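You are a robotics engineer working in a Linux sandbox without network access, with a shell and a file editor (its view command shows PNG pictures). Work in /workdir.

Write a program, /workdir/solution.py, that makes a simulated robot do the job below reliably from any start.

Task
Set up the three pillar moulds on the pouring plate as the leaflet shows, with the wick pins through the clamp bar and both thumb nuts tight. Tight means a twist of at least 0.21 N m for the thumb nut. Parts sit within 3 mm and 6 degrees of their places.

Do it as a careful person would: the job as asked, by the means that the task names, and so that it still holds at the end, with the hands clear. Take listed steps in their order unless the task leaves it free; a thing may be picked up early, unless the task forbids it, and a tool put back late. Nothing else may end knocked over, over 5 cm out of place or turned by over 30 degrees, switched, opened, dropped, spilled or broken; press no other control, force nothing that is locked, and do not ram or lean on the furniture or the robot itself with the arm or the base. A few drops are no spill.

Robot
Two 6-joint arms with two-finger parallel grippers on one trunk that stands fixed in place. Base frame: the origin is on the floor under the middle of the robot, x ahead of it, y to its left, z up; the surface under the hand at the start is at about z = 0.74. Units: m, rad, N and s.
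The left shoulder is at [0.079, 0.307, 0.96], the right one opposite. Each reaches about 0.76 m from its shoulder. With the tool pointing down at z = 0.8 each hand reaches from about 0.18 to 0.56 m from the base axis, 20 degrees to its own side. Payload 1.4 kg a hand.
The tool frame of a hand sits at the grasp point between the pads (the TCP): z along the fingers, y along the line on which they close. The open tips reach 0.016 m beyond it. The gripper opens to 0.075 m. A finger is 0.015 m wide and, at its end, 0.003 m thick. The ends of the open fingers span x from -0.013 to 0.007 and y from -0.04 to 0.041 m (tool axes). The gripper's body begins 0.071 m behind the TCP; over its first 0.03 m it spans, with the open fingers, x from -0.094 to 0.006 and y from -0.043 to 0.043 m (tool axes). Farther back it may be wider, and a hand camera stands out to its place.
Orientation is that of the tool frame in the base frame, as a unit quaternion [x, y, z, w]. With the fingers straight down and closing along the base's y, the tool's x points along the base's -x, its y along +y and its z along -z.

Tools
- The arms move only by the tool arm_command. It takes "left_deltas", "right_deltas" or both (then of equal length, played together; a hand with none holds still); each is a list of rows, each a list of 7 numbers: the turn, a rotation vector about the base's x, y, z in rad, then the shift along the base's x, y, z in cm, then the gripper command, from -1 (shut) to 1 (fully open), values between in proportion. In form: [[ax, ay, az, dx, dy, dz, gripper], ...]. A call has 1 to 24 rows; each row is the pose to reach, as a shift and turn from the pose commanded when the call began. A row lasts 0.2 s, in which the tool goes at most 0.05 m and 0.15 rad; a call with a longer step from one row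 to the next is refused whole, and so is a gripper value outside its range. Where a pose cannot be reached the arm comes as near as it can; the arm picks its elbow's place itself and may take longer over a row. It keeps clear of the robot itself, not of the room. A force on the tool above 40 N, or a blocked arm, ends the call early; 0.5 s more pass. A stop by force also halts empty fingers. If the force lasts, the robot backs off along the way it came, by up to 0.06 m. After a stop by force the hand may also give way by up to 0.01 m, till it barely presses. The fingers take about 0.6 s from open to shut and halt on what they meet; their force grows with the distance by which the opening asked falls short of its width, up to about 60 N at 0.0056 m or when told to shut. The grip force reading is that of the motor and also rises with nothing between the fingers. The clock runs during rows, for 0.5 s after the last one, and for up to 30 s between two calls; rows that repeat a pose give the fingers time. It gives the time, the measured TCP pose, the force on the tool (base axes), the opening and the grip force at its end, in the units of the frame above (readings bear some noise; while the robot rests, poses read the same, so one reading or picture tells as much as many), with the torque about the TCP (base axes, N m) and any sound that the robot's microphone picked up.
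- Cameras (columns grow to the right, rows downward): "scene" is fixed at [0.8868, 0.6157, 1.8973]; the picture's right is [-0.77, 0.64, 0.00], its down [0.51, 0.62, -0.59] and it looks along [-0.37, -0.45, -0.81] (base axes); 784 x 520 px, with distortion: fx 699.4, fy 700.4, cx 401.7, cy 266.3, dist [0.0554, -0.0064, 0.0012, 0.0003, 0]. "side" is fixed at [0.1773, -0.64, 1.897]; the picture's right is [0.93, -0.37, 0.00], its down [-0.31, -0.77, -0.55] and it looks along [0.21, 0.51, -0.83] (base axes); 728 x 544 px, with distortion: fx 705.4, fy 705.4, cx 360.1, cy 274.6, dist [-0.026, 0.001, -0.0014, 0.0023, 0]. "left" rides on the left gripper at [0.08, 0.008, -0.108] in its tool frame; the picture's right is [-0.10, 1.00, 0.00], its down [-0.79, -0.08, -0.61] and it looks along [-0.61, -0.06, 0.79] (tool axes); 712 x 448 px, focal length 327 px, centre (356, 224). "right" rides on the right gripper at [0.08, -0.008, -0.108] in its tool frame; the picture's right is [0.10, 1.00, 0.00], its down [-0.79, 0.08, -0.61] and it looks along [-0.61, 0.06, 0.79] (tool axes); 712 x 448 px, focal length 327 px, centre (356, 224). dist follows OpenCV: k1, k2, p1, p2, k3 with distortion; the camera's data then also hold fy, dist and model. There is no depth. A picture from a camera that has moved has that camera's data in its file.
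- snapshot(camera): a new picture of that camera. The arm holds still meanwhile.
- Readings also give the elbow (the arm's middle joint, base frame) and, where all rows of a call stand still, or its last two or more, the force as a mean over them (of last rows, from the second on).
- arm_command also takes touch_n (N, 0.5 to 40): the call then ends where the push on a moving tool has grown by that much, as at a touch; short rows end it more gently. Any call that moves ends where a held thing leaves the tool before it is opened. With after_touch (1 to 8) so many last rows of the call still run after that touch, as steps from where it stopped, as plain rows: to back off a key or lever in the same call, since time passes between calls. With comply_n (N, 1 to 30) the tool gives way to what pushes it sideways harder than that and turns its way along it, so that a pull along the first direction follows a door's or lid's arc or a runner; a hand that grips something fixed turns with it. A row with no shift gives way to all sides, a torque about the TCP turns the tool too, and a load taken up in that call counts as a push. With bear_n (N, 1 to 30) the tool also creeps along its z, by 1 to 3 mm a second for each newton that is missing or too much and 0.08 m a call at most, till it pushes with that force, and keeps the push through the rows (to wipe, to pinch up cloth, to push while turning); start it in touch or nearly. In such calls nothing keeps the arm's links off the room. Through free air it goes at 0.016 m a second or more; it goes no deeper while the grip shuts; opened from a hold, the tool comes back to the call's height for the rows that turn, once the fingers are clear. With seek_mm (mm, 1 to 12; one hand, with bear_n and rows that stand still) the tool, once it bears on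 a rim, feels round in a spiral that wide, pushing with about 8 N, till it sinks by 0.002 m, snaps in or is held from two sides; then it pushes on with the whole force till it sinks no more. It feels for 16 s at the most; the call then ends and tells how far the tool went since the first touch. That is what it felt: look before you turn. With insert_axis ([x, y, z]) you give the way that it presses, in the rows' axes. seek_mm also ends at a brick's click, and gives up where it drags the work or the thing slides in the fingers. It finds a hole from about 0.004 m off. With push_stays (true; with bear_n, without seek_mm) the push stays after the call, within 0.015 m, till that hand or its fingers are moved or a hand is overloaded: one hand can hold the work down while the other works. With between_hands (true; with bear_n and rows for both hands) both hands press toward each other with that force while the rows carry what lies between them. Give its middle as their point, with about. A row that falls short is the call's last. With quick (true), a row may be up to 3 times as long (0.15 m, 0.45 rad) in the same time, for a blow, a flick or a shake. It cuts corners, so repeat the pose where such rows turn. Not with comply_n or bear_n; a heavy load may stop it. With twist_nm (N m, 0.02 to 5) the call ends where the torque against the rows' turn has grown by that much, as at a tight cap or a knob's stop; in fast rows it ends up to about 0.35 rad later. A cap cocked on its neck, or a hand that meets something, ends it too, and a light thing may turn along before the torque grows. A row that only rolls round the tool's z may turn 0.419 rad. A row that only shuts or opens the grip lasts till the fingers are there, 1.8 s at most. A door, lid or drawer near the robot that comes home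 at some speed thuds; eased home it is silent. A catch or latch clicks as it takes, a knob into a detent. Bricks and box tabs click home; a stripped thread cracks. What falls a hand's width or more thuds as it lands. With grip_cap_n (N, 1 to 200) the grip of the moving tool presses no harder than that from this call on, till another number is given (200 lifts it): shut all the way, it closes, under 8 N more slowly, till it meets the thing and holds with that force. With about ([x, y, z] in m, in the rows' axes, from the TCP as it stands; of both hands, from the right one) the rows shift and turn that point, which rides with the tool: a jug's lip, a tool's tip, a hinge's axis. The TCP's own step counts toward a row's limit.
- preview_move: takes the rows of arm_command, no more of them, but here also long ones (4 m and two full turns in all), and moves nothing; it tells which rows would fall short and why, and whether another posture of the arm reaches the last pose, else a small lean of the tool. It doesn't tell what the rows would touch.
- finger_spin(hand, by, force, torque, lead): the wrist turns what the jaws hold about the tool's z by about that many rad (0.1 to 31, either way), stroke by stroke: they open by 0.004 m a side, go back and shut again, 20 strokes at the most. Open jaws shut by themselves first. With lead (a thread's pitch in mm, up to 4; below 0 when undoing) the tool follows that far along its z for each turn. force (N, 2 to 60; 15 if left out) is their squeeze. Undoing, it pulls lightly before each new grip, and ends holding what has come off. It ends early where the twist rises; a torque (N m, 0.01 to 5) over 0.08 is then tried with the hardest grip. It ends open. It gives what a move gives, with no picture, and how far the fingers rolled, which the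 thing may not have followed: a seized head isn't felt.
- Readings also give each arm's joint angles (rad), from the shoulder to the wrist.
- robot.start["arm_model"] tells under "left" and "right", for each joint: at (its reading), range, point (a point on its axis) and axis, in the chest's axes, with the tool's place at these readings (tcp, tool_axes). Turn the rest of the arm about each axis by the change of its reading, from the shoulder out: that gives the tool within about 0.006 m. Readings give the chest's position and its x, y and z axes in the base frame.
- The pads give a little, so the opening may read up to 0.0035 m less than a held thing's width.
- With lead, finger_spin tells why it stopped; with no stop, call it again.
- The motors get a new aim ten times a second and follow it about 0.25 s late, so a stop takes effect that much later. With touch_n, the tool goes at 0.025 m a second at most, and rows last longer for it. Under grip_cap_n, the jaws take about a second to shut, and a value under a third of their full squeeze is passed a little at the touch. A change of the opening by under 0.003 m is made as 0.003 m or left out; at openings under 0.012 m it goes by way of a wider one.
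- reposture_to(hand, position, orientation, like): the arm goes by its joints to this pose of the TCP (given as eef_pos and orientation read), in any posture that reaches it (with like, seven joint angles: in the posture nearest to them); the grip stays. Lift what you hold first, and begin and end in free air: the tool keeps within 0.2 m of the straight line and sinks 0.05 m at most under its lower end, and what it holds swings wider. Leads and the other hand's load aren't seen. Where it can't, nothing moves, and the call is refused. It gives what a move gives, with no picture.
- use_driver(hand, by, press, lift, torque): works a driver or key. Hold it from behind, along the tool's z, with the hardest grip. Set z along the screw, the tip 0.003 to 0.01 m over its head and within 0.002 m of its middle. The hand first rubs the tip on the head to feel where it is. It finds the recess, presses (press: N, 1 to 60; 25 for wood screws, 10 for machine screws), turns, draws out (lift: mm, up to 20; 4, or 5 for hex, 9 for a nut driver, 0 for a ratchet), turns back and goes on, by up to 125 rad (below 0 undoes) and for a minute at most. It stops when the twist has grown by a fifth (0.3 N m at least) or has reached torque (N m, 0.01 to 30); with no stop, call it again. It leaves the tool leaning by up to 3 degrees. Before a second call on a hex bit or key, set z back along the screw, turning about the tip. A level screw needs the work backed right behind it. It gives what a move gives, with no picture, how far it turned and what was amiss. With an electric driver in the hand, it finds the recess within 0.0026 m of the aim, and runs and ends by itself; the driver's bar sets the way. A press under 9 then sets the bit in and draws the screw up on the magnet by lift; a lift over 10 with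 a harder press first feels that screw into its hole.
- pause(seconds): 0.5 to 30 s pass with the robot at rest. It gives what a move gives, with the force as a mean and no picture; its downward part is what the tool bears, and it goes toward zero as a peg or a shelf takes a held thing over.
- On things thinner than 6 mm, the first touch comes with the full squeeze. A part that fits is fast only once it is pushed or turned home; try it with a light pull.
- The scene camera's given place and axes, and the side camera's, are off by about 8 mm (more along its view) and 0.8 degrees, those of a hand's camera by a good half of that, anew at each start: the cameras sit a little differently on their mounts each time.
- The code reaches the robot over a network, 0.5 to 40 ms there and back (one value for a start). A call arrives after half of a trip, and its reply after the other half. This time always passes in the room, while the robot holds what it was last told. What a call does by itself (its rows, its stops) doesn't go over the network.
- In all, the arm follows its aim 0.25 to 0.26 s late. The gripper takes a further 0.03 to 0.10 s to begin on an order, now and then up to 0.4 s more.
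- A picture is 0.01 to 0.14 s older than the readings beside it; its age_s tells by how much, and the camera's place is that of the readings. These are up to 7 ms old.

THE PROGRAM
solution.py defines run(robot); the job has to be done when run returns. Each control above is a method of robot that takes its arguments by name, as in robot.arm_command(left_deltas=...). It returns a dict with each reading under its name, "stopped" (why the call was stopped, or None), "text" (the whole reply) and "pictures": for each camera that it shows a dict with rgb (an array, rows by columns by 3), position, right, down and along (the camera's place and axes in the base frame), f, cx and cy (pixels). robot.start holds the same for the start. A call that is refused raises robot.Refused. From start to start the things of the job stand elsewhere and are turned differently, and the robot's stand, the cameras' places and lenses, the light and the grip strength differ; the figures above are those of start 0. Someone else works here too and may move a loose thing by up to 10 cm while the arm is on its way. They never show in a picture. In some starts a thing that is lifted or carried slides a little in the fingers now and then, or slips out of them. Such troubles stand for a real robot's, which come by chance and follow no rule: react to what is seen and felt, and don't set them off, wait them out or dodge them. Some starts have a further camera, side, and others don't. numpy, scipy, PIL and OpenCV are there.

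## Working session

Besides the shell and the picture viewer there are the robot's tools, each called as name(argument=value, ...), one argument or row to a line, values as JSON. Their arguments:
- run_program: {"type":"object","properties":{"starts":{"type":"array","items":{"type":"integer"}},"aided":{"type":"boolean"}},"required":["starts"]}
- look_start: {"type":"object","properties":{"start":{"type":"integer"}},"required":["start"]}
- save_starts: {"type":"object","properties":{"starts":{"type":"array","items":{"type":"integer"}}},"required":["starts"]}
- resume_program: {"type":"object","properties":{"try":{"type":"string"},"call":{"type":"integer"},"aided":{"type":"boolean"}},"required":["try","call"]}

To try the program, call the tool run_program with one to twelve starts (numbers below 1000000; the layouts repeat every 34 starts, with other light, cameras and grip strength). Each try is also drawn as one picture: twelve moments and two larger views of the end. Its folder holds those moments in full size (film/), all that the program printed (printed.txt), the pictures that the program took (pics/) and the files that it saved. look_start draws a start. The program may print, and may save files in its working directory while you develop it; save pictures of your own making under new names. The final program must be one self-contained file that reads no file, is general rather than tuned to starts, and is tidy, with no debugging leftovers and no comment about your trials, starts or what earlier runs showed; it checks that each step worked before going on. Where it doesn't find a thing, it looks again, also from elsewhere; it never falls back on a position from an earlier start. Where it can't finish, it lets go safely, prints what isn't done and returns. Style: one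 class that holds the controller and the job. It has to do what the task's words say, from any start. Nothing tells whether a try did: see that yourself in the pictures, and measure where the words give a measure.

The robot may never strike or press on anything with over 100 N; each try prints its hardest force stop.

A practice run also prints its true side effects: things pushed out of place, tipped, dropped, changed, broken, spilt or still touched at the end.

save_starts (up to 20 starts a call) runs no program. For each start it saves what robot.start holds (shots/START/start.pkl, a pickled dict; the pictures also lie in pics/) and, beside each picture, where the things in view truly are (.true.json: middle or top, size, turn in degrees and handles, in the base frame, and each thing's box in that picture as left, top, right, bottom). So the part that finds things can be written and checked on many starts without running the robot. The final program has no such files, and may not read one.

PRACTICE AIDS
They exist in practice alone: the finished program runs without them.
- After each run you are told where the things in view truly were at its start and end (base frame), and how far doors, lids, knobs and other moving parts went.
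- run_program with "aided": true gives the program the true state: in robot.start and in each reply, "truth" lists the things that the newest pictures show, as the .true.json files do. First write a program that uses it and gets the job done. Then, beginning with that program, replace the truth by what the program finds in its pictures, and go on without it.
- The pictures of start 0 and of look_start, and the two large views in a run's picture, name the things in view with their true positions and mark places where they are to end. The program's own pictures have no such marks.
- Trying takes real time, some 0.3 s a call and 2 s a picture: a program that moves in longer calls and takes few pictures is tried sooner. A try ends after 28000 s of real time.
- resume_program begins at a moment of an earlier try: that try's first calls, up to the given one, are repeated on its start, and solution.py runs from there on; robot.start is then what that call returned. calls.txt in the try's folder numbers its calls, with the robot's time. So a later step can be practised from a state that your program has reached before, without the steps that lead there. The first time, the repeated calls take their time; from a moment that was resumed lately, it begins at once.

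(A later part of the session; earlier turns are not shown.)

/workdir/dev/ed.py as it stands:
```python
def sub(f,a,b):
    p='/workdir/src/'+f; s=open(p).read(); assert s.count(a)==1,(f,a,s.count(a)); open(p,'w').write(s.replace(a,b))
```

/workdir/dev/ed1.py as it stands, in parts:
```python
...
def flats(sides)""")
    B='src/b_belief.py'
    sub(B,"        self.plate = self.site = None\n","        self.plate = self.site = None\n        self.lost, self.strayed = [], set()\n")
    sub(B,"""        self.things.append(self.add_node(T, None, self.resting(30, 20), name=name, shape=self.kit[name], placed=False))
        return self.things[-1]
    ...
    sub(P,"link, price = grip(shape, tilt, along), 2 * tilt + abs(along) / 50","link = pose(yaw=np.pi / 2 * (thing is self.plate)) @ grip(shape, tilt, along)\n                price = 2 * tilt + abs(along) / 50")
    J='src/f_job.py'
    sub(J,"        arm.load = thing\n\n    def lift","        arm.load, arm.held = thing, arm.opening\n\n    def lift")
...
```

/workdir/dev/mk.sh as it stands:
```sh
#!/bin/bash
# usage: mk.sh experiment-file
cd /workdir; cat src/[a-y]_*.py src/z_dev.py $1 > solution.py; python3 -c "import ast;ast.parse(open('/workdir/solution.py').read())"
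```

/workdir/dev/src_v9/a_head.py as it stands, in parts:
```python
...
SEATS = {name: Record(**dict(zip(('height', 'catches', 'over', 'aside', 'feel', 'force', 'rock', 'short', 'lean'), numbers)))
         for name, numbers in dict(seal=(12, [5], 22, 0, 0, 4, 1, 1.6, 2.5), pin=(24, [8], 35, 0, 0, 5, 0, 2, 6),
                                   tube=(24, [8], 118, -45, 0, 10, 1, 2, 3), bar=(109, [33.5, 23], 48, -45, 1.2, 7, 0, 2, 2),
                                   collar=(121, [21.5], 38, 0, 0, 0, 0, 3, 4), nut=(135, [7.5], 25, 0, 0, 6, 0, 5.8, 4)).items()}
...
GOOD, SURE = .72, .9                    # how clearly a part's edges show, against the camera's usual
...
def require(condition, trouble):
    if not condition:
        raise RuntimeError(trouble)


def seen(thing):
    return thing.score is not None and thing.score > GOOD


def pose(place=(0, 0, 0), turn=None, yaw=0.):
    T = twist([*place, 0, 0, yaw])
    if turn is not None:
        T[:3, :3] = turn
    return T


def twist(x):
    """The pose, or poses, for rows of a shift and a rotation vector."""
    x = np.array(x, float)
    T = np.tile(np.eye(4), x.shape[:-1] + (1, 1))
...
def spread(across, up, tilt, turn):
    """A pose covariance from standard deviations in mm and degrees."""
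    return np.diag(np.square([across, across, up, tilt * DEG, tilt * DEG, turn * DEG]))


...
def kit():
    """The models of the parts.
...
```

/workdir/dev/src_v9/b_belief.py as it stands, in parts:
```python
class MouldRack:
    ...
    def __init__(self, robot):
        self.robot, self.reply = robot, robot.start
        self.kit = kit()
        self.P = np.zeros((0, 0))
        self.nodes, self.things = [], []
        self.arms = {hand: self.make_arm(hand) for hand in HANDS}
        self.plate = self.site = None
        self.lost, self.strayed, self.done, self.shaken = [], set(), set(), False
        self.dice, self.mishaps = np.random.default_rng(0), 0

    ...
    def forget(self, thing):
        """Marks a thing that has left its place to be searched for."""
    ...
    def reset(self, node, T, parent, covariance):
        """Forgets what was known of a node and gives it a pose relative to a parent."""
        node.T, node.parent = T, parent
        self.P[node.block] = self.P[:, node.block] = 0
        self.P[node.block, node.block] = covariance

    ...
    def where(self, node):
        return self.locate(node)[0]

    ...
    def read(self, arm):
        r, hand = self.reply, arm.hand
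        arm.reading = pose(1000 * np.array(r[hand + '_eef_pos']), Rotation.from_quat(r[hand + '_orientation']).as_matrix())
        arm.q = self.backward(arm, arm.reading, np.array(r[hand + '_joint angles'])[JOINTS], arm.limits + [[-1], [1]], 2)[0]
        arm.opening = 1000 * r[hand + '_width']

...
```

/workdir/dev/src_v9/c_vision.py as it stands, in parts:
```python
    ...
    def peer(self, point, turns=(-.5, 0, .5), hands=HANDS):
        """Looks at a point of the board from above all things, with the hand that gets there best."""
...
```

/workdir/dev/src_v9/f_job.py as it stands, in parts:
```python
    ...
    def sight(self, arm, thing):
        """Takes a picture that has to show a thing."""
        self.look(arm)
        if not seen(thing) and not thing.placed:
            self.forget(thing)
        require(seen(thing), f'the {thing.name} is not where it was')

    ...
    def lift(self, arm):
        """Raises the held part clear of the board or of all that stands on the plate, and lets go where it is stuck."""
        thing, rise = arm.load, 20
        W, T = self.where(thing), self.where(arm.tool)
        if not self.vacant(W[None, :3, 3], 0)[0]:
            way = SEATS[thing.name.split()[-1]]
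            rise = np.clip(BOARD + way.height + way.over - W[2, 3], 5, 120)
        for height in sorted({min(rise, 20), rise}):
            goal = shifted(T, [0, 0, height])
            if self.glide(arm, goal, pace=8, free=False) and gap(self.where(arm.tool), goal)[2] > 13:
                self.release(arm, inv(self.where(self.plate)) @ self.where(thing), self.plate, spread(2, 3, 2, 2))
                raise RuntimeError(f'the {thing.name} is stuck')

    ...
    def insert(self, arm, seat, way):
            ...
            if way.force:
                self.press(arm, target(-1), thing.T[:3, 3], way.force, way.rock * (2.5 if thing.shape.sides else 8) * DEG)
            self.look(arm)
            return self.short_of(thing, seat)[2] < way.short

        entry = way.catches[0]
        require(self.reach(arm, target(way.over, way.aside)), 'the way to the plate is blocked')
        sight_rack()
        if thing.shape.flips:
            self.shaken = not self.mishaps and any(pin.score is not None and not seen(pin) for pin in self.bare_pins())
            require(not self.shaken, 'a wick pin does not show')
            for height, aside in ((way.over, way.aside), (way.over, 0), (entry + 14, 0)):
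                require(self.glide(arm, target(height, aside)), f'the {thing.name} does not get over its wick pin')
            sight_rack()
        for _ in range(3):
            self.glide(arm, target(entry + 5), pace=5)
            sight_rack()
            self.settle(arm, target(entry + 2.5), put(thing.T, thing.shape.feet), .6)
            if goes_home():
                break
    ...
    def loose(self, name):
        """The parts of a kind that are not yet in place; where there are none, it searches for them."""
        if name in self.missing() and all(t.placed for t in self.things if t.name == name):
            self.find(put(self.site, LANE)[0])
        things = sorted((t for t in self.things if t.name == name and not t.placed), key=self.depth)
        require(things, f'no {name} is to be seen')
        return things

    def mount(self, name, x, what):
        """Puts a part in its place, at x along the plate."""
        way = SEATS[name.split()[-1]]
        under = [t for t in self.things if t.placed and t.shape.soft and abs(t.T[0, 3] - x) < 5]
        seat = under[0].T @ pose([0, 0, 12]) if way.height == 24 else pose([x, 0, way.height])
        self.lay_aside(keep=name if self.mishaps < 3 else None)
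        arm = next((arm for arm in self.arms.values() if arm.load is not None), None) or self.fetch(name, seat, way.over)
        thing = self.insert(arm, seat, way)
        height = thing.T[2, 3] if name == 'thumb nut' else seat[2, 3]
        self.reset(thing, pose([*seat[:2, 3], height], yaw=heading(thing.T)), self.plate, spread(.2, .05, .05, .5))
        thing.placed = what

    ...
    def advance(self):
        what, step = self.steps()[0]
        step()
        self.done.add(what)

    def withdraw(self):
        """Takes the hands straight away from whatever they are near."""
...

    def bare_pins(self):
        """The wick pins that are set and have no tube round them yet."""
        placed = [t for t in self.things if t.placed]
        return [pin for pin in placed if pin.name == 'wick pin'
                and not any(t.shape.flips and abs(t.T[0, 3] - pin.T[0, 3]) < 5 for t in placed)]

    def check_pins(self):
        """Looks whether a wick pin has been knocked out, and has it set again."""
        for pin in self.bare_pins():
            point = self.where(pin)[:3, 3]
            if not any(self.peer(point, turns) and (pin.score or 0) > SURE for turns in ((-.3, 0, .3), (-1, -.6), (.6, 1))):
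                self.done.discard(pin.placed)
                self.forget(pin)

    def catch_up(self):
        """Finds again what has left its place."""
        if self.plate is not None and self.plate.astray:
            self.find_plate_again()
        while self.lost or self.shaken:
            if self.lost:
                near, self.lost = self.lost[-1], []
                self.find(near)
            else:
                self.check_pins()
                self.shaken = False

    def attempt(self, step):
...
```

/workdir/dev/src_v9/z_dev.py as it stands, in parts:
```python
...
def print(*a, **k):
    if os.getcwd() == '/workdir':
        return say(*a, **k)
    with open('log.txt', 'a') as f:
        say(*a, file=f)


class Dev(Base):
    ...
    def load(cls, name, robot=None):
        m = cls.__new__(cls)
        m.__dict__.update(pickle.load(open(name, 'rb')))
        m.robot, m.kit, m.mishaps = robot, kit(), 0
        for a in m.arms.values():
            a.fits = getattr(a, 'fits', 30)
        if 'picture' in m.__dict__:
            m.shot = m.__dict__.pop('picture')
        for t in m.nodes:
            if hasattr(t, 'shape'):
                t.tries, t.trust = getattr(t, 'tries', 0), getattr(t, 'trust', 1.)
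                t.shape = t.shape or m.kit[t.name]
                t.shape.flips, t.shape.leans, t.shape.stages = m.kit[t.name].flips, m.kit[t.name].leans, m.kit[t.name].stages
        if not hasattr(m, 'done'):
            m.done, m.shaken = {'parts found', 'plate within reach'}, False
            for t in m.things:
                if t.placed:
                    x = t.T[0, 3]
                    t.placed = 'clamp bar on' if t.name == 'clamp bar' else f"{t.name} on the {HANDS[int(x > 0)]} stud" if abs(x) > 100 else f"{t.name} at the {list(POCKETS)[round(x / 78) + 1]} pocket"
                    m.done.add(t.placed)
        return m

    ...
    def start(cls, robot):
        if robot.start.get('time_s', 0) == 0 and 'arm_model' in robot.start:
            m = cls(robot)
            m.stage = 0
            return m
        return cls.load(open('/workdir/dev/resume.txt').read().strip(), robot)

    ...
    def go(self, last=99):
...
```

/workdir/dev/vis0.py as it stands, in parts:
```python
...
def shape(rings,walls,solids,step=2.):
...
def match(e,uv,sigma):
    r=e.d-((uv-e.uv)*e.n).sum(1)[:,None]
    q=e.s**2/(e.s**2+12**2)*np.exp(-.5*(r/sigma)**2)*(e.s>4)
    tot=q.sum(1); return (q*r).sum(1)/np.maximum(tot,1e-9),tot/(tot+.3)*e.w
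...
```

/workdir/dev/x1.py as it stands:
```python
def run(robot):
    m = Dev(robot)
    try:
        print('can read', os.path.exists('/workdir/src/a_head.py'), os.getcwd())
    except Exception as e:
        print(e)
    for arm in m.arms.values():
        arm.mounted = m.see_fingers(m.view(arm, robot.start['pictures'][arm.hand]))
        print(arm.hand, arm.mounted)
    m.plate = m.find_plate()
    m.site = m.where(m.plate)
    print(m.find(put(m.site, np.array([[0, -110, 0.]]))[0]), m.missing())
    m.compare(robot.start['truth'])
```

```bash
cd /workdir && cat dev/ed.py && cd dev && python3 - <<'E'
from ed import sub
import inspect
print(inspect.signature(sub))
E
cat /workdir/dev/resume.txt; ls /workdir/dev/dump /workdir/dev/x*.py
```

```text
def sub(f,a,b):
    p='/workdir/src/'+f; s=open(p).read(); assert s.count(a)==1,(f,a,s.count(a)); open(p,'w').write(s.replace(a,b))
(f, a, b)
/workdir/runs/056_start116/ck_338.pkl
/workdir/dev/dump
/workdir/dev/x1.py
/workdir/dev/x10.py
/workdir/dev/x11.py
/workdir/dev/x12.py
/workdir/dev/x13.py
/workdir/dev/x14.py
/workdir/dev/x15.py
/workdir/dev/x16.py
/workdir/dev/x17.py
/workdir/dev/x18.py
/workdir/dev/x19.py
/workdir/dev/x2.py
/workdir/dev/x20.py
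/workdir/dev/x21.py
/workdir/dev/x3.py
/workdir/dev/x4.py
/workdir/dev/x5.py
/workdir/dev/x6.py
/workdir/dev/x7.py
/workdir/dev/x8.py
/workdir/dev/x9.py
```

```bash
cd /workdir/dev && python3 - <<'E'
from ed import sub
sub('a_head.py', '''def seen(thing):
    return thing.score is not None and thing.score > GOOD
''', '''def seen(thing):
    return thing.score is not None and thing.score > GOOD


def kind(name):
    return name.split()[-1]


def covers(upper, lower):
    """Whether one part that is set keeps an earlier one in its place."""
    order = list(SEATS)
    return (order.index(kind(upper.name)) > order.index(kind(lower.name))
            and (abs(upper.T[0, 3] - lower.T[0, 3]) < 5 or 'clamp bar' in (upper.name, lower.name)))
''')
sub('b_belief.py', '''        self.lost, self.strayed, self.done, self.shaken = [], set(), set(), False
''', '''        self.lost, self.strayed, self.done = [], set(), set()
        self.shaken = self.checked = False      # whether the rack needs a check, and has had one in this step
''')
sub('f_job.py', '''        if not seen(thing) and not thing.placed:
            self.forget(thing)
''', '''        if not seen(thing) and thing.placed:
            self.shaken = True
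        elif not seen(thing):
            self.forget(thing)
''')
sub('f_job.py', "way = SEATS[thing.name.split()[-1]]", "way = SEATS[kind(thing.name)]")
sub('f_job.py', "way = SEATS[name.split()[-1]]", "way = SEATS[kind(name)]")
sub('f_job.py', '''        if thing.shape.flips:
            self.shaken = not self.mishaps and any(pin.score is not None and not seen(pin) for pin in self.bare_pins())
            require(not self.shaken, 'a wick pin does not show')
''', '''        self.shaken = not self.checked and any(part.score is not None and not seen(part) for part in self.exposed())
        require(not self.shaken, 'a part that was set does not show')
        if thing.shape.flips:
''')
sub('f_job.py', '''        self.done.add(what)
''', '''        self.done.add(what)
        self.checked = False
''')
s=open('/workdir/src/f_job.py').read()
a=s.index('    def bare_pins'); b=s.index('    def catch_up')
s=s[:a]+'''    def exposed(self):
        """The parts that are set, but not yet kept in their places by later ones."""
        placed = [t for t in self.things if t.placed]
        return [part for part in placed if not any(covers(upper, part) for upper in placed)]

    def check_rack(self):
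        """Looks from up to three sides whether a part has left its place, and has it set again."""
        for part in self.exposed():
            needed, scores = SURE if part.name == 'wick pin' else GOOD, []      # a seal's bore looks much like a pin's foot
            for turns in ((-.3, 0, .3), (-1, -.6), (.6, 1)):
                view = max(scores, default=0) < needed and self.peer(self.where(part)[:3, 3], turns)
                if view and view.aligned and part.score is not None:
                    scores.append(part.score)
            if max(scores, default=1) < needed:
                self.done.discard(part.placed)
                self.forget(part)

'''+s[b:]
open('/workdir/src/f_job.py','w').write(s)
sub('f_job.py', '''                self.check_pins()
                self.shaken = False
''', '''                self.check_rack()
                self.shaken, self.checked = bool(self.lost), True
''')
sub('z_dev.py', "m.robot, m.kit, m.mishaps = robot, kit(), 0", "m.robot, m.kit, m.mishaps, m.checked = robot, kit(), 0, False")
E
cd /workdir; grep -n "bare_pins\|check_pins\|def kind\| kind " src/*.py; awk 'length>140{print FILENAME": "FNR": "length}' src/[a-y]_*.py; OMP_NUM_THREADS=1 python3 dev/fake.py 1 7 | tail -5 | cut -c1-200; grep -E "^STEP|CHECKPOINT" runs/059_start126/log.txt | cut -c1-50 | paste - - | sed -n 3,18p
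```

```text
src/a_head.py:65:def kind(name):
src/c_vision.py:275:        """The most promising poses of a kind of part within 30 mm of the spots, in any of some poses of rest."""
src/c_vision.py:293:        """Fits of a kind of part that stands on the board near one of the spots."""
src/c_vision.py:307:        """Fits of a kind of part that has fallen over or onto something, made of edges that no known thing explains."""
src/c_vision.py:423:        """Searches a picture near the spots for the missing parts. Where any is found, every kind gets a trial, and the best wins."""
src/f_job.py:297:        """The parts of a kind that are not yet in place; where there are none, it searches for them."""
1 [558. 180.] pull 60 calls 342 t 674.8 cpu 32 ppL0 rsL0 hsL0 ssL20 wpL0 wpL10 wpL30 htL10 stL30 rtL40 cbL0 ccL20 ccL30 tnL40 tnR30 ~L10/150 ~L30/120 ~L10/150 ~L30/120 ~L10/150
7 [458.  67.] pull 0 calls 337 t 710.5 cpu 28 rsL0 hsL0 ssL10 wpL0 wpL10 wpL20 htL20 stR30 rtR30 cbL10 ccL30 ccR10 tnL50 tnR20 ~L0/150 ~R10/150 ~L0/150 ~R10/150 ~L0/150
STEP 2 round seal at the round pocket	CHECKPOINT stage 3 call 46 t=113.8 cpu=36 clock=22
STEP 3 hexagon seal at the hexagon pocket	CHECKPOINT stage 4 call 76 t=157.6 cpu=39 clock=22
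STEP 4 square seal at the square pocket	CHECKPOINT stage 5 call 96 t=192.5 cpu=43 clock=22
STEP 5 wick pin at the hexagon pocket	CHECKPOINT stage 6 call 123 t=231.4 cpu=48 clock=2
STEP 6 wick pin at the round pocket	CHECKPOINT stage 7 call 148 t=267.7 cpu=53 clock=2
STEP 7 wick pin at the square pocket	CHECKPOINT stage 8 call 173 t=304.4 cpu=57 clock=2
STEP 8 hexagon tube at the hexagon pocket	CHECKPOINT stage 9 call 198 t=342.8 cpu=62 clock=2
STEP 9 square tube at the square pocket	CHECKPOINT stage 10 call 226 t=381.3 cpu=67 clock=
STEP 10 round tube at the round pocket	CHECKPOINT stage 11 call 254 t=420.5 cpu=70 clock=
STEP 11 clamp bar on	CHECKPOINT stage 12 call 281 t=462.3 cpu=74 clock=
STEP 12 collar on the left stud	CHECKPOINT stage 13 call 301 t=495.4 cpu=77 clock=
STEP 13 collar on the right stud	CHECKPOINT stage 14 call 321 t=523.3 cpu=79 clock=
STEP 14 thumb nut on the left stud	CHECKPOINT stage 15 call 342 t=555.0 cpu=83 clock=
STEP 15 thumb nut on the right stud	CHECKPOINT stage 16 call 381 t=603.2 cpu=88 clock=
STEP 16 left nut run down	CHECKPOINT stage 17 call 470 t=782.4 cpu=93 clock=
STEP 17 right nut run down	CHECKPOINT stage 18 call 606 t=1022.3 cpu=104 cloc
```

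```bash
cd /workdir && cat > dev/x22.py <<'E'


class Hook(Dev):
    def mount(self, name, x, what):
        if what not in self.fake:
            return super().mount(name, x, what)
        self.fake.remove(what)
        way = SEATS[kind(name)]
        under = [t for t in self.things if t.placed and t.shape.soft and abs(t.T[0, 3] - x) < 5]
        seat = under[0].T @ pose([0, 0, 12]) if way.height == 24 else pose([x, 0, way.height + 2 * (name == 'thumb nut')])
        thing = self.loose(name)[0]
        self.reset(thing, seat, self.plate, spread(.2, .05, .05, .5))
        thing.placed = what
        print('FAKED', what)

    def advance(self):
        super().advance()
        self.shaken = self.always and len(self.done) > 2

    def check_rack(self):
        print('CHECK', [t.placed for t in self.exposed()])
        super().check_rack()


def run(robot):
    m = Hook.start(robot)
    k = int(abs(robot.start['left_eef_pos'][0]) * 1e4) % 2
    m.always = bool(k)
    m.fake = [['hexagon seal at the hexagon pocket', 'round tube at the round pocket', 'collar on the right stud', 'thumb nut on the left stud'],
              ['wick pin at the round pocket', 'clamp bar on', 'collar on the left stud', 'thumb nut on the right stud']][k]
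    print('MODE', k)
    m.go()
E
rm -f dev/dump; dev/mk.sh dev/x22.py
```

```text
(no output)
```

run_program(
  starts=[162,163,164,165,166,167],
  aided=true,
)

```text
start 162: the program ran to its end; ended at 1808 s after 987 calls; force stops 0; side effects: none; picture: runs/070_start162/film.png
truly, at the start (base frame, m): pouring plate middle [0.511, 0.182, 0.822], turned -90.0 degrees; hexagon seal middle [0.452, 0.412, 0.761], turned -90.0 degrees; wick pin middle [0.552, 0.502, 0.805], turned -90.0 degrees; hexagon mould tube middle [0.351, -0.048, 0.793], turned -90.0 degrees; round seal middle [0.352, 0.412, 0.761], turned -90.0 degrees; wick pin middle [0.452, 0.502, 0.805], turned -90.0 degrees; round mould tube middle [0.551, -0.048, 0.793], turned -90.0 degrees; square seal middle [0.552, 0.412, 0.761], turned -90.0 degrees; wick pin middle [0.352, 0.502, 0.805], turned -90.0 degrees; square mould tube middle [0.451, -0.048, 0.793], turned -90.0 degrees; clamp bar middle [0.368, 0.23, 0.757], turned 59.0 degrees; nylon collar middle [0.351, -0.138, 0.755], turned -90.0 degrees; nylon collar middle [0.416, -0.138, 0.755], turned -90.0 degrees; thumb nut middle [0.486, -0.138, 0.758], turned -90.0 degrees; thumb nut middle [0.556, -0.138, 0.758], turned -90.0 degrees; pillar mould work board middle [0.451, 0.182, 0.745], turned -90.0 degrees
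truly, at the end (base frame, m): pouring plate middle [0.511, 0.182, 0.822], turned -90.0 degrees; hexagon seal middle [0.511, 0.259, 0.773], turned -150.0 degrees; wick pin middle [0.51, 0.103, 0.829], turned -136.0 degrees; hexagon mould tube middle [0.511, 0.259, 0.817], turned -91.0 degrees; round seal middle [0.51, 0.182, 0.773], turned 160.0 degrees; wick pin middle [0.511, 0.183, 0.829], turned -150.0 degrees; round mould tube middle [0.51, 0.183, 0.817], turned -95.0 degrees; square seal middle [0.511, 0.104, 0.773], turned -91.0 degrees; wick pin middle [0.511, 0.259, 0.829], turned 131.0 degrees; square mould tube middle [0.511, 0.103, 0.817], turned -91.0 degrees; clamp bar middle [0.511, 0.182, 0.866], turned -90.0 degrees; nylon collar middle [0.512, 0.311, 0.876], turned -36.0 degrees; nylon collar middle [0.51, 0.052, 0.876], turned -69.0 degrees; thumb nut middle [0.511, 0.312, 0.888], turned -52.0 degrees; thumb nut middle [0.51, 0.052, 0.888], turned -53.0 degrees; pillar mould work board middle [0.451, 0.182, 0.745], turned -90.0 degrees
TROUBLE 353 the round tube does not go home

start 163: the program ran to its end; ended at 1524 s after 748 calls; force stops 0; side effects: none; picture: runs/070_start163/film.png
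truly, at the start (base frame, m): pouring plate middle [0.466, 0.055, 0.822], turned -91.0 degrees; hexagon seal middle [0.411, 0.286, 0.761], turned -91.0 degrees; wick pin middle [0.513, 0.374, 0.805], turned -91.0 degrees; hexagon mould tube middle [0.302, -0.172, 0.793], turned -91.0 degrees; round seal middle [0.311, 0.288, 0.761], turned -91.0 degrees; wick pin middle [0.413, 0.376, 0.805], turned -91.0 degrees; round mould tube middle [0.501, -0.176, 0.793], turned -91.0 degrees; square seal middle [0.511, 0.284, 0.761], turned -91.0 degrees; wick pin middle [0.313, 0.378, 0.805], turned -91.0 degrees; square mould tube middle [0.401, -0.174, 0.793], turned -91.0 degrees; clamp bar middle [0.339, 0.055, 0.757], turned -106.0 degrees; nylon collar middle [0.3, -0.262, 0.755], turned -91.0 degrees; nylon collar middle [0.365, -0.263, 0.755], turned -91.0 degrees; thumb nut middle [0.435, -0.264, 0.758], turned -91.0 degrees; thumb nut middle [0.505, -0.266, 0.758], turned -91.0 degrees; lavender pane middle [0.553, 0.57, 0.807], turned -90.0 degrees
truly, at the end (base frame, m): pouring plate middle [0.466, 0.055, 0.822], turned -92.0 degrees; hexagon seal middle [0.468, 0.134, 0.773], turned -152.0 degrees; wick pin middle [0.464, -0.022, 0.829], turned -141.0 degrees; hexagon mould tube middle [0.468, 0.134, 0.817], turned -92.0 degrees; round seal middle [0.465, 0.056, 0.773], turned -44.0 degrees; wick pin middle [0.465, 0.056, 0.829], turned -136.0 degrees; round mould tube middle [0.495, -0.17, 0.793], turned -107.0 degrees; square seal middle [0.463, -0.022, 0.773], turned -91.0 degrees; wick pin middle [0.469, 0.134, 0.829], turned 136.0 degrees; square mould tube middle [0.463, -0.022, 0.817], turned -92.0 degrees; clamp bar middle [0.466, 0.056, 0.866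], turned -92.0 degrees; nylon collar middle [0.47, 0.185, 0.876], turned 83.0 degrees; nylon collar middle [0.462, -0.074, 0.876], turned -88.0 degrees; thumb nut middle [0.462, -0.074, 0.888], turned -88.0 degrees; thumb nut middle [0.469, 0.185, 0.888], turned 41.0 degrees; lavender pane middle [0.553, 0.57, 0.807], turned -90.0 degrees
TROUBLE 60 a part that was set does not show
TROUBLE 262 a part that was set does not show
TROUBLE 338 a part that was set does not show

start 164: the program ran to its end; ended at 2499 s after 1071 calls; force stops 0; side effects: none; picture: runs/070_start164/film.png
truly, at the start (base frame, m): pouring plate middle [0.508, 0.08, 0.822], turned -90.0 degrees; hexagon seal middle [0.448, 0.31, 0.761], turned -90.0 degrees; wick pin middle [0.548, 0.4, 0.805], turned -90.0 degrees; hexagon mould tube middle [0.348, -0.15, 0.793], turned -90.0 degrees; round seal middle [0.348, 0.31, 0.761], turned -90.0 degrees; wick pin middle [0.448, 0.4, 0.805], turned -90.0 degrees; round mould tube middle [0.548, -0.15, 0.793], turned -90.0 degrees; square seal middle [0.548, 0.31, 0.761], turned -90.0 degrees; wick pin middle [0.348, 0.4, 0.805], turned -90.0 degrees; square mould tube middle [0.448, -0.15, 0.793], turned -90.0 degrees; clamp bar middle [0.358, 0.08, 0.757], turned -90.0 degrees; nylon collar middle [0.348, -0.24, 0.755], turned -90.0 degrees; nylon collar middle [0.413, -0.24, 0.755], turned -90.0 degrees; thumb nut middle [0.483, -0.24, 0.758], turned -90.0 degrees; thumb nut middle [0.553, -0.24, 0.758], turned -90.0 degrees; lavender pane middle [0.603, 0.57, 0.807], turned -90.0 degrees
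truly, at the end (base frame, m): pouring plate middle [0.511, 0.082, 0.822], turned -91.0 degrees; hexagon seal middle [0.513, 0.159, 0.773], turned 148.0 degrees; wick pin middle [0.509, 0.004, 0.829], turned -142.0 degrees; hexagon mould tube middle [0.513, 0.159, 0.817], turned 29.0 degrees; round seal middle [0.51, 0.081, 0.773], turned -134.0 degrees; wick pin middle [0.51, 0.082, 0.829], turned -140.0 degrees; round mould tube middle [0.511, 0.081, 0.817], turned -50.0 degrees; square seal middle [0.509, 0.003, 0.773], turned -91.0 degrees; wick pin middle [0.513, 0.16, 0.829], turned -158.0 degrees; square mould tube middle [0.509, 0.004, 0.817], turned -92.0 degrees; clamp bar middle [0.511, 0.082, 0.869], turned -91.0 degrees; nylon collar middle [0.513, 0.212, 0.875], turned -49.0 degrees; nylon collar middle [0.413, -0.24, 0.755], turned -90.0 degrees; thumb nut middle [0.508, -0.048, 0.887], turned 75.0 degrees; thumb nut middle [0.514, 0.212, 0.887], turned -23.0 degrees; lavender pane middle [0.603, 0.57, 0.807], turned -90.0 degrees
TROUBLE 146 no square seal is to be seen
TROUBLE 208 no square seal is to be seen
TROUBLE 285 a part that was set does not show
TROUBLE 490 a part that was set does not show
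TROUBLE 622 the clamp bar does not go home
TROUBLE 696 a part that was set does not show
TROUBLE 750 the thumb nut has to be taken anew
TROUBLE 785 a part that was set does not show

start 165: the program ran to its end; ended at 1308 s after 686 calls; force stops 0; side effects: none; picture: runs/070_start165/film.png
truly, at the start (base frame, m): pouring plate middle [0.411, 0.192, 0.822], turned -91.0 degrees; hexagon seal middle [0.356, 0.423, 0.761], turned -91.0 degrees; wick pin middle [0.458, 0.511, 0.805], turned -91.0 degrees; hexagon mould tube middle [0.246, -0.034, 0.793], turned -91.0 degrees; round seal middle [0.256, 0.426, 0.761], turned -91.0 degrees; wick pin middle [0.358, 0.513, 0.805], turned -91.0 degrees; round mould tube middle [0.446, -0.039, 0.793], turned -91.0 degrees; square seal middle [0.456, 0.421, 0.761], turned -91.0 degrees; wick pin middle [0.258, 0.516, 0.805], turned -91.0 degrees; square mould tube middle [0.346, -0.036, 0.793], turned -91.0 degrees; clamp bar middle [0.261, 0.196, 0.757], turned -91.0 degrees; nylon collar middle [0.244, -0.124, 0.755], turned -91.0 degrees; nylon collar middle [0.309, -0.126, 0.755], turned -91.0 degrees; thumb nut middle [0.379, -0.127, 0.758], turned -91.0 degrees; thumb nut middle [0.449, -0.129, 0.758], turned -91.0 degrees; pillar mould work board middle [0.351, 0.194, 0.745], turned -91.0 degrees
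truly, at the end (base frame, m): pouring plate middle [0.411, 0.193, 0.822], turned -91.0 degrees; hexagon seal middle [0.414, 0.271, 0.773], turned -151.0 degrees; wick pin middle [0.409, 0.116, 0.829], turned -12.0 degrees; hexagon mould tube middle [0.414, 0.27, 0.817], turned -91.0 degrees; round seal middle [0.411, 0.192, 0.773], turned -142.0 degrees; wick pin middle [0.411, 0.192, 0.829], turned -151.0 degrees; round mould tube middle [0.411, 0.193, 0.817], turned -74.0 degrees; square seal middle [0.409, 0.115, 0.773], turned -92.0 degrees; wick pin middle [0.413, 0.271, 0.829], turned -174.0 degrees; square mould tube middle [0.409, 0.115, 0.817], turned -92.0 degrees; clamp bar middle [0.411, 0.193, 0.866], turned -91.0 degrees; nylon collar middle [0.415, 0.322, 0.877], turned 16.0 degrees; nylon collar middle [0.408, 0.062, 0.876], turned -54.0 degrees; thumb nut middle [0.408, 0.063, 0.888], turned -69.0 degrees; thumb nut middle [0.414, 0.323, 0.889], turned 66.0 degrees; pillar mould work board middle [0.351, 0.194, 0.745], turned -91.0 degrees
TROUBLE 58 a part that was set does not show
TROUBLE 243 a part that was set does not show
TROUBLE 363 the thumb nut is not where it was
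TROUBLE 378 a part that was set does not show

start 166: the program ran to its end; ended at 1328 s after 704 calls; force stops 0; side effects: none; picture: runs/070_start166/film.png
truly, at the start (base frame, m): pouring plate middle [0.413, 0.254, 0.822], turned -91.0 degrees; hexagon seal middle [0.358, 0.485, 0.761], turned -91.0 degrees; wick pin middle [0.461, 0.573, 0.805], turned -91.0 degrees; hexagon mould tube middle [0.247, 0.028, 0.793], turned -91.0 degrees; round seal middle [0.258, 0.488, 0.761], turned -91.0 degrees; wick pin middle [0.361, 0.575, 0.805], turned -91.0 degrees; round mould tube middle [0.447, 0.023, 0.793], turned -91.0 degrees; square seal middle [0.458, 0.483, 0.761], turned -91.0 degrees; wick pin middle [0.261, 0.578, 0.805], turned -91.0 degrees; square mould tube middle [0.347, 0.026, 0.793], turned -91.0 degrees; clamp bar middle [0.263, 0.258, 0.757], turned -91.0 degrees; nylon collar middle [0.244, -0.062, 0.755], turned -91.0 degrees; nylon collar middle [0.309, -0.063, 0.755], turned -91.0 degrees; thumb nut middle [0.379, -0.065, 0.758], turned -91.0 degrees; thumb nut middle [0.449, -0.067, 0.758], turned -91.0 degrees; pillar mould work board middle [0.353, 0.256, 0.745], turned -91.0 degrees
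truly, at the end (base frame, m): pouring plate middle [0.412, 0.254, 0.822], turned -91.0 degrees; hexagon seal middle [0.415, 0.333, 0.773], turned -151.0 degrees; wick pin middle [0.41, 0.176, 0.829], turned -117.0 degrees; hexagon mould tube middle [0.415, 0.332, 0.817], turned -92.0 degrees; round seal middle [0.412, 0.255, 0.773], turned -143.0 degrees; wick pin middle [0.412, 0.255, 0.829], turned -154.0 degrees; round mould tube middle [0.412, 0.255, 0.817], turned -57.0 degrees; square seal middle [0.41, 0.176, 0.773], turned -91.0 degrees; wick pin middle [0.415, 0.332, 0.829], turned -171.0 degrees; square mould tube middle [0.41, 0.176, 0.817], turned -92.0 degrees; clamp bar middle [0.413, 0.255, 0.866], turned -91.0 degrees; nylon collar middle [0.417, 0.384, 0.876], turned 42.0 degrees; nylon collar middle [0.409, 0.124, 0.876], turned -64.0 degrees; thumb nut middle [0.409, 0.124, 0.888], turned -54.0 degrees; thumb nut middle [0.416, 0.384, 0.888], turned 6.0 degrees; pillar mould work board middle [0.353, 0.256, 0.745], turned -91.0 degrees
TROUBLE 65 a part that was set does not show
TROUBLE 260 a part that was set does not show
TROUBLE 385 a part that was set does not show

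start 167: the program ran to its end; ended at 1503 s after 814 calls; force stops 0; side effects: none; picture: runs/070_start167/film.png
truly, at the start (base frame, m): pouring plate middle [0.458, 0.18, 0.822], turned -90.0 degrees; hexagon seal middle [0.398, 0.41, 0.761], turned -90.0 degrees; wick pin middle [0.498, 0.5, 0.805], turned -90.0 degrees; hexagon mould tube middle [0.298, -0.05, 0.793], turned -90.0 degrees; round seal middle [0.298, 0.41, 0.761], turned -90.0 degrees; wick pin middle [0.398, 0.5, 0.805], turned -90.0 degrees; round mould tube middle [0.498, -0.05, 0.793], turned -90.0 degrees; square seal middle [0.498, 0.41, 0.761], turned -90.0 degrees; wick pin middle [0.298, 0.5, 0.805], turned -90.0 degrees; square mould tube middle [0.398, -0.05, 0.793], turned -90.0 degrees; clamp bar middle [0.308, 0.18, 0.757], turned -90.0 degrees; nylon collar middle [0.298, -0.14, 0.755], turned -90.0 degrees; nylon collar middle [0.363, -0.14, 0.755], turned -90.0 degrees; thumb nut middle [0.433, -0.14, 0.758], turned -90.0 degrees; thumb nut middle [0.503, -0.14, 0.758], turned -90.0 degrees; pillar mould work board middle [0.398, 0.18, 0.745], turned -90.0 degrees
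truly, at the end (base frame, m): pouring plate middle [0.458, 0.18, 0.822], turned -90.0 degrees; hexagon seal middle [0.458, 0.259, 0.773], turned -151.0 degrees; wick pin middle [0.458, 0.102, 0.829], turned -64.0 degrees; hexagon mould tube middle [0.458, 0.259, 0.817], turned -152.0 degrees; round seal middle [0.458, 0.18, 0.773], turned -140.0 degrees; wick pin middle [0.457, 0.18, 0.829], turned -109.0 degrees; round mould tube middle [0.457, 0.18, 0.817], turned -66.0 degrees; square seal middle [0.458, 0.103, 0.773], turned -91.0 degrees; wick pin middle [0.457, 0.259, 0.829], turned -166.0 degrees; square mould tube middle [0.458, 0.103, 0.817], turned -1.0 degrees; clamp bar middle [0.458, 0.181, 0.866], turned -90.0 degrees; nylon collar middle [0.459, 0.311, 0.877], turned -88.0 degrees; nylon collar middle [0.457, 0.051, 0.876], turned -52.0 degrees; thumb nut middle [0.458, 0.31, 0.889], turned -4.0 degrees; thumb nut middle [0.457, 0.05, 0.888], turned -116.0 degrees; pillar mould work board middle [0.398, 0.18, 0.745], turned -90.0 degrees
TROUBLE 92 the square seal is not where it was
```

```bash
cd /workdir; awk '/FAKED round tube/{p=1} p{print; n++} n>46{exit}' runs/070_start163/log.txt | grep -v "^    off\|cmp\|jaws" | cut -c1-190
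```

```text
FAKED round tube at the round pocket
CHECKPOINT stage 11 call 247 t=456.9 cpu=104 clock=01:27:06
STEP 11 clamp bar on
 grasp clamp bar 2.4 left 20
  look 252 left t=473.2 [ 0.6 -0.2  1.4] [ 0.2 -0.4  0.2] ppl1.03 cba1.08 rtu0.34 stu0.98 0.4 
  look 254 left t=475.2 [ 0.8 -1.   1.3] [ 0.2 -0.1  0. ] ppl0.89 cba1.12 stu1.09 0.3 
  settle True 4 [[0.3, 0.3, -0.3]] sag [-2. -1. -6.  7. -1. -5.] fr [2. 6. 3. 3. 3. 3.]
  look 262 left t=485.3 [-0.1 -0.3  0.5] [-0.1 -0.  -0.1] cba1.11 wpi0.98 rtu0.28 stu1.10 0.3  slid [-0.2 -0.   0.2] [-0.  -0.2 -0. ]
 TROUBLE 262 485.3 RuntimeError('a part that was set does not show')
CHECK ['round tube at the round pocket', 'hexagon tube at the hexagon pocket', 'square tube at the square pocket']
  look 264 left t=490.9 [-0.6 -0.2  0.2] [-0.   0.  -0.1] ppl1.04 cba1.11 wpi0.78 wpi0.81 htu1.14 stu1.12 0.4  slid [ 0.1 -0.  -0.1] [-0.  0.  0.]
  look 266 left t=495.0 [-0.3 -0.   0.2] [ 0.1  0.  -0. ] ppl1.10 cba1.13 wpi0.62 stu1.05 0.2  slid [ 0. -0. -0.] [-0.  0.  0.]
  look 268 left t=501.1 [0.5 0.9 0.2] [0.  0.1 0.2] ppl1.02 cba1.11 wpi0.74 wpi0.66 htu1.12 stu1.10 0.4  slid [ 0. -0. -0.] [-0.  0. -0.]
  look 270 left t=505.5 [-0.3  0.2 -0. ] [-0.1 -0.   0. ] ppl1.06 cba1.07 wpi0.96 rtu0.40 stu1.07 0.4  slid [ 0. -0. -0.] [ 0. -0.  0.]
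  look 272 left t=509.7 [-0.5 -0.4 -0.3] [ 0. -0. -0.] ppl1.02 cba1.08 rtu0.34 stu1.01 0.3  slid [-0. -0.  0.] [-0. -0. -0.]
  look 274 left t=515.8 [0.2 1.  0.3] [-0.1 -0.   0.1] ppl1.02 cba1.10 wpi0.95 wpi0.54 rtu0.36 stu1.10 0.4  slid [-0.1  0.   0. ] [-0.  0. -0.]
  look 279 right t=529.9 [ 0.4 -0.7  0.3] [-0.1  0.1 -0.1] ppl1.11 wpi0.53 rtu0.45 htu1.03 stu1.06 0.4 
STEP 11 clamp bar on
  look 285 left t=549.4 [ 0.8  0.6 -0. ] [ 0.  -0.1  0.1] cba1.12 wpi0.80 rtu0.28 stu1.07 0.3  slid [ 0.1  0.  -0. ] [-0. -0. -0.]
  look 287 left t=552.4 [-0.1 -0.  -0.2] [ 0.   0.1 -0.1] ppl1.06 cba1.11 rtu0.38 0.3  slid [ 0.  0. -0.] [ 0.  0. -0.]
  settle True 4 [[-0.0, -0.0, -0.4], [-0.2, 0.0, -1.6]] sag [-4. -5. -1.  2. -3. -4.] fr [2. 6. 2. 2. 3. 4.]
  look 298 left t=570.8 [ 0.3  0.1 -0.1] [-0.  -0.1 -0. ] ppl1.03 cba0.88 rtu0.34 0.3  slid [ 0.  0. -0.] [-0.  0. -0.]
  look 302 left t=574.8 [-0.6 -0.5 -0.9] [ 0.1  0.  -0.1] ppl0.81 cba1.01 rtu0.34 stu1.03 0.4 
CHECKPOINT stage 12 call 302 t=574.8 cpu=116 clock=01:29:09
STEP 12 collar on the left stud
 grasp collar 2.6 left 30
  look 304 left t=579.9 [1.3 0.2 0.3] [ 0.3 -0.1  0.3] tnu0.97 cco1.03 cco1.09 tnu0.97 0.2 
  look 306 left t=581.7 [1.5 1.  0. ] [0.2 0.1 0.1] tnu0.94 cco1.02 cco0.93 tnu0.95 0.3 
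  settle True 4 [[1.0, 0.2, 0.0]] sag [-3. -2.  3.  2. -2. -2.] fr [2. 6. 2. 2. 3. 5.]
  look 315 left t=599.7 [0.4 0.7 0.7] [-0.   0.1  0.1] ppl1.00 cba0.97 rtu0.40 cco0.88 htu1.07 stu1.05 0.5  slid [-0. -0. -0.] [-0.  1.  0.]
  look 317 left t=601.6 [0.2 0.1 0.5] [0.  0.1 0. ] ppl0.99 cba0.97 rtu0.35 cco0.87 htu1.06 stu1.05 0.4  slid [ 0.1  0.  -0.1] [-0.   0.1  0. ]
  settle True 4 [[-0.9, -0.2, -0.7], [-0.9, -0.2, -0.7]] sag [-2. -2. -1. -0. -0. -2.] fr [2. 6. 3. 3. 3. 4.]
  look 324 left t=608.4 [ 0.1 -0.3  0.6] [ 0.   0.1 -0.1] ppl1.03 cba1.04 rtu0.42 cco1.04 htu0.99 stu1.09 0.4  slid [ 0.3  0.  -0.4] [-0.   0.3  0. ]
  look 328 left t=612.7 [0.3 0.4 0.7] [-0.   0.2  0.1] ppl1.01 cba1.03 rtu0.40 cco0.93 htu1.10 stu1.09 0.4 
```

```bash
cd /workdir && grep -n "STEP\|TROUBLE\|FAKED\|CHECK \|FORGET\|confirmed\|MODE" runs/070_start164/log.txt | cut -c1-150
```

```text
1:MODE 0
2:STEP 0 parts found
70:STEP 1 plate within reach
86:STEP 2 round seal at the round pocket
101:STEP 3 hexagon seal at the hexagon pocket
102:FAKED hexagon seal at the hexagon pocket
104:STEP 4 square seal at the square pocket
172: TROUBLE 146 458.0 RuntimeError('no square seal is to be seen')
173:STEP 4 square seal at the square pocket
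243: TROUBLE 208 678.8 RuntimeError('no square seal is to be seen')
244:STEP 4 square seal at the square pocket
320:  confirmed square seal 1
327: TROUBLE 285 930.5 RuntimeError('a part that was set does not show')
328:CHECK ['hexagon seal at the hexagon pocket', 'round seal at the round pocket']
332:  FORGET hexagon seal [499. 155. 764.] 0.36017359525327364
346:CHECK ['round seal at the round pocket']
348:STEP 3 square seal at the square pocket
365:STEP 4 hexagon seal at the hexagon pocket
379:STEP 5 wick pin at the hexagon pocket
393:STEP 6 wick pin at the round pocket
407:STEP 7 wick pin at the square pocket
422:STEP 8 hexagon tube at the hexagon pocket
437:STEP 9 square tube at the square pocket
453:STEP 10 round tube at the round pocket
454:FAKED round tube at the round pocket
456:STEP 11 clamp bar on
463: TROUBLE 490 1294.1 RuntimeError('a part that was set does not show')
464:CHECK ['round tube at the round pocket', 'square tube at the square pocket', 'hexagon tube at the hexagon pocket']
468:  FORGET round tube [499.  79. 775.] 0.2182256947530739
479:  confirmed round tube 0
481:CHECK ['wick pin at the round pocket', 'square tube at the square pocket', 'hexagon tube at the hexagon pocket']
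487:STEP 10 round tube at the round pocket
506:STEP 11 clamp bar on
522: TROUBLE 622 1579.8 RuntimeError('the clamp bar does not go home')
523:CHECK ['square tube at the square pocket', 'hexagon tube at the hexagon pocket', 'round tube at the round pocket']
527:STEP 11 clamp bar on
544:STEP 12 collar on the left stud
559:STEP 13 collar on the right stud
560:FAKED collar on the right stud
562:STEP 14 thumb nut on the left stud
563:FAKED thumb nut on the left stud
565:STEP 15 thumb nut on the right stud
572: TROUBLE 696 1711.6 RuntimeError('a part that was set does not show')
573:CHECK ['thumb nut on the left stud', 'collar on the right stud']
577:  FORGET thumb nut [500. 208. 887.] 0.2987093050580498
596:CHECK ['collar on the left stud', 'collar on the right stud']
601:STEP 14 thumb nut on the left stud
605: TROUBLE 750 1861.4 RuntimeError('the thumb nut has to be taken anew')
606:STEP 14 thumb nut on the left stud
621:STEP 15 thumb nut on the right stud
627: TROUBLE 785 1926.8 RuntimeError('a part that was set does not show')
628:CHECK ['thumb nut on the left stud', 'collar on the right stud']
633:STEP 15 thumb nut on the right stud
643:STEP 16 left nut run down
687:STEP 17 right nut run down
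747:STEP 18 left nut tight
772:STEP 19 right nut tight
797:STEP 20 left nut checked
```

```bash
cd /workdir && sed -n '3,40p' runs/070_start164/log.txt | cut -c1-200; echo ...; sed -n '312,322p;596,600p;628,632p' runs/070_start164/log.txt | cut -c1-200
```

```text
  look 3 left t=7.5 [0. 0. 0.] [0. 0. 0.]  0.0 
  look 5 left t=17.0 [0. 0. 0.] [0. 0. 0.]  0.0 
  finds [('plate', 0.55, [512.0, 72.0]), ('plate', 0.55, [512.0, 72.0])] 9
  look 7 left t=20.4 [-0.3 -0.9 -0.8] [ 0.3 -0.5  0.8] ppl1.06 0.3 
  finds [('clamp bar', 0.68, [353.0, 76.0])] 15
  fallen [] 15
  look 9 left t=27.9 [-0.6 -1.3 -1.1] [-0.3 -0.3 -0.4] ppl1.11 cba1.11 0.3 
  finds [('hexagon seal', 0.59, [442.0, 306.0])] 19
  fallen [] 19
  look 11 left t=35.7 [-0.6 -0.6  1.5] [-0.6 -0.1 -0.2] ppl1.10 cba1.09 hse0.92 0.4 
  finds [('wick pin', 0.65, [440.0, 396.0]), ('wick pin', 0.63, [340.0, 396.0]), ('round seal', 0.62, [341.0, 307.0])] 23
  fallen [] 23
  look 13 left t=42.1 [-2.2 -1.  -0.6] [-0.4 -0.1 -0.1] ppl1.00 hse1.05 wpi1.09 0.2 
  finds [('wick pin', 0.63, [540.0, 396.0])] 26
  fallen [('square seal', 0.52, [-232.0, 39.0, 10.0], 0)] 26
  look 15 left t=49.7 [-1.8 -1.4 -0.8] [0.1 0.1 0.2] ppl1.07 cba1.02 hse0.91 wpi1.10 sse0.86 0.6 
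  look 17 left t=54.4 [-0.3  1.1  0.7] [-0.2 -0.1  0.1] ppl1.18 wpi1.05 wpi1.06 sse0.91 0.2 
  refuted square seal 0
   cmp square seal [540.5 307.1 761.4] [-7.5 -2.9  0.4] -90.0 -90.0 tilt 0 rel [-229.9   40.7   10. ]
  look 19 left t=59.1 [-0.3  0.4 -0.6] [-0.1 -0.   0.1] ppl0.97 0.2 
  finds [('round tube', 0.63, [541.0, -152.0]), ('square tube', 0.62, [441.0, -152.0])] 30
  fallen [] 30
  look 23 right t=73.7 [-3.6 -5.6  2.5] [-1.2  3.4 -0.6] ppl1.24 rtu1.12 stu1.15 1.0 
  finds [('thumb nut', 0.67, [545.0, -243.0]), ('thumb nut', 0.64, [475.0, -243.0])] 33
  fallen [] 33
  look 25 right t=79.0 [ 1.5  0.  -0.3] [ 0.1 -0.2  0.4] ppl1.14 cba1.10 rtu1.03 stu1.07 0.5 
  finds [('collar', 0.69, [341.0, -243.0]), ('hexagon tube', 0.68, [341.0, -153.0]), ('collar', 0.68, [406.0, -243.0])] 36
  fallen [] 36
  look 27 right t=84.2 [-0.9 -0.3 -0.8] [-0.  -0.1 -0. ] ppl1.11 cba1.08 stu1.07 cco1.03 htu1.04 0.3 
  finds [] 37
  fallen [] 37
  look 30 left t=93.4 [0.1 0.5 0.4] [-0.  -0.3  0.1] ppl1.05 cba1.10 rtu1.10 stu0.95 0.6 
  finds [] 38
  fallen [] 46
  look 34 right t=113.0 [-0.8 -1.2 -0.8] [-0.5 -0.  -0.3] ppl1.08 cba1.09 stu1.05 htu1.05 0.5 
  finds [] 46
  fallen [] 53
  look 36 right t=123.2 [-1.   0.4 -0.9] [ 0.2 -0.3  0.3] ppl1.06 rtu1.03 stu1.06 cco1.01 htu1.08 cco0.99 0.6 
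...
  look 267 left t=891.9 [-0.2  0.4  0.1] [-0.1 -0.   0. ] ppl1.14 wpi1.07 wpi1.05 sse0.88 0.2 
  refuted square seal 1
   cmp square seal [539.5 306.5 761.3] [-8.5 -3.5  0.3] -90.2 -90.0 tilt 0 rel [-230.   40.   10.]
  look 269 left t=895.2 [-0.3 -0.3  0.1] [-0.  -0.  -0.1] wpi1.04 wpi1.02 wpi1.05 0.1 
  finds [] 378
  fallen [('square seal', 0.58, [-233.0, 38.0, 13.0], 3), ('square seal', 0.58, [-233.0, 38.0, 12.0], 1), ('square seal', 0.58, [-233.0, 38.0, 12.0], 1), ('square seal', 0.57, [-233.0, 38.0, 12.0], 1)
  look 271 left t=906.4 [-0.9  0.   0.2] [0.2 0.1 0.2] ppl1.09 cba0.96 hse0.30 wpi1.02 sse0.89 0.5 
  look 273 left t=911.2 [-0.   0.3  0.1] [ 0.  -0.1  0.1] ppl1.13 wpi1.02 wpi1.09 sse0.92 0.2 
  confirmed square seal 1
   cmp square seal [539.3 306.9 762. ] [-8.7 -3.1  1. ] -89.9 -90.0 tilt 0 rel [-230.   40.   10.]
 grasp square seal 1.8 left 30
CHECK ['collar on the left stud', 'collar on the right stud']
  look 732 left t=1822.7 [ 1.7  1.3 -0.4] [-0.2 -0.   0.2] ppl1.03 cba1.04 cco0.97 htu1.03 0.2 
  look 736 right t=1835.7 [ 0.1 -0.1 -0. ] [-0.1  0.  -0. ] ppl1.11 cba0.92 tnu1.03 0.2  slid [-0.   0.   0.1] [-0.  0.  0.]
  look 738 right t=1839.7 [ 0.3  0.2 -0.5] [0.1 0.1 0.1] ppl1.02 cba1.03 tnu1.02 0.2  slid [-0.   0.   0.1] [-0.  0.  0.]
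  look 741 right t=1846.5 [ 0.9  2.2 -0.5] [-0.3  0.1  0.2] ppl1.11 cba1.01 tnu0.97 0.2  slid [-0.  0.  0.] [-0.  0.  0.]
CHECK ['thumb nut on the left stud', 'collar on the right stud']
  look 789 left t=1941.0 [-0.5  1.8  0.1] [-0.2 -0.2  0.1] ppl1.06 cba1.06 tnu1.03 cco0.95 0.2 
  look 793 right t=1953.8 [ 0.1 -0.  -0.1] [-0.   0.  -0.1] ppl1.14 cba0.94 tnu1.03 0.2  slid [-0.2  0.   0.3] [-0. -0.  0.]
  look 795 right t=1957.8 [0.2 0.2 0. ] [0.2 0.  0. ] ppl1.03 cba1.03 tnu1.01 0.2  slid [-0.1  0.   0.1] [-0. -0.  0.]
  look 798 right t=1964.7 [ 0.1  0.5 -0.1] [-0.1  0.1  0.1] ppl1.10 cba1.02 tnu0.95 0.2  slid [-0. -0.  0.] [ 0. -0. -0.]
```

```bash
cd /workdir && python3 - <<'E'
import re,glob,numpy as np,collections
R=collections.defaultdict(list)
for f in sorted(glob.glob('runs/*/log.txt')):
    L=open(f).read().split('\n')
    for i,l in enumerate(L):
        m=re.match(r'  (confirmed|refuted) (.*) (\d+)$',l)
        if not m: continue
        name=m.group(2); ab=name[0]+name.split()[-1][:2]
        sc=[]
        for p in L[max(i-2,0):i][::-1]:
            if not p.startswith('  look'): break
            s=[float(x) for x in re.findall(ab+r'(\d\.\d\d)',p)]
            if s: sc.append(s[-1])
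        c=re.match(r'   cmp .*? \[.*?\] \[(.*?)\]',L[i+1])
        d=np.linalg.norm(np.array(c.group(1).split(),float)) if c else 99
        if len(sc)==2 and min(sc)>.72: R[name.split()[-1],d<14].append((round(np.mean(sc),2),f[5:8],int(d)))
for k in sorted(R):
    v=sorted(R[k]); print(k,len(v),[(float(a),b,c) for a,b,c in (v[:7] if k[1] else v[-7:])])
E
```

```text
('bar', np.False_) 2 [(0.8, '048', 345), (1.04, '070', 16)]
('nut', np.False_) 2 [(0.92, '058', 41), (1.06, '059', 17)]
('nut', np.True_) 9 [(0.92, '051', 11), (0.96, '051', 6), (0.97, '058', 4), (0.98, '058', 9), (0.99, '059', 12), (1.0, '053', 11), (1.0, '059', 13)]
('pin', np.False_) 65 [(0.9, '048', 347), (0.91, '051', 16), (0.94, '048', 14), (0.94, '048', 129), (0.95, '070', 18), (0.98, '051', 17), (1.1, '048', 17)]
('pin', np.True_) 5 [(1.03, '048', 8), (1.04, '048', 4), (1.04, '049', 5), (1.06, '055', 5), (1.08, '070', 8)]
('seal', np.False_) 5 [(0.98, '048', 18), (1.0, '048', 15), (1.0, '048', 16), (1.02, '048', 18), (1.03, '048', 17)]
('seal', np.True_) 30 [(0.85, '070', 9), (0.85, '070', 9), (0.86, '070', 9), (0.86, '070', 9), (0.86, '070', 9), (0.87, '070', 9), (0.87, '070', 9)]
('tube', np.True_) 14 [(0.98, '058', 9), (1.0, '048', 12), (1.03, '048', 3), (1.04, '048', 6), (1.07, '048', 5), (1.08, '048', 12), (1.08, '058', 10)]
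```

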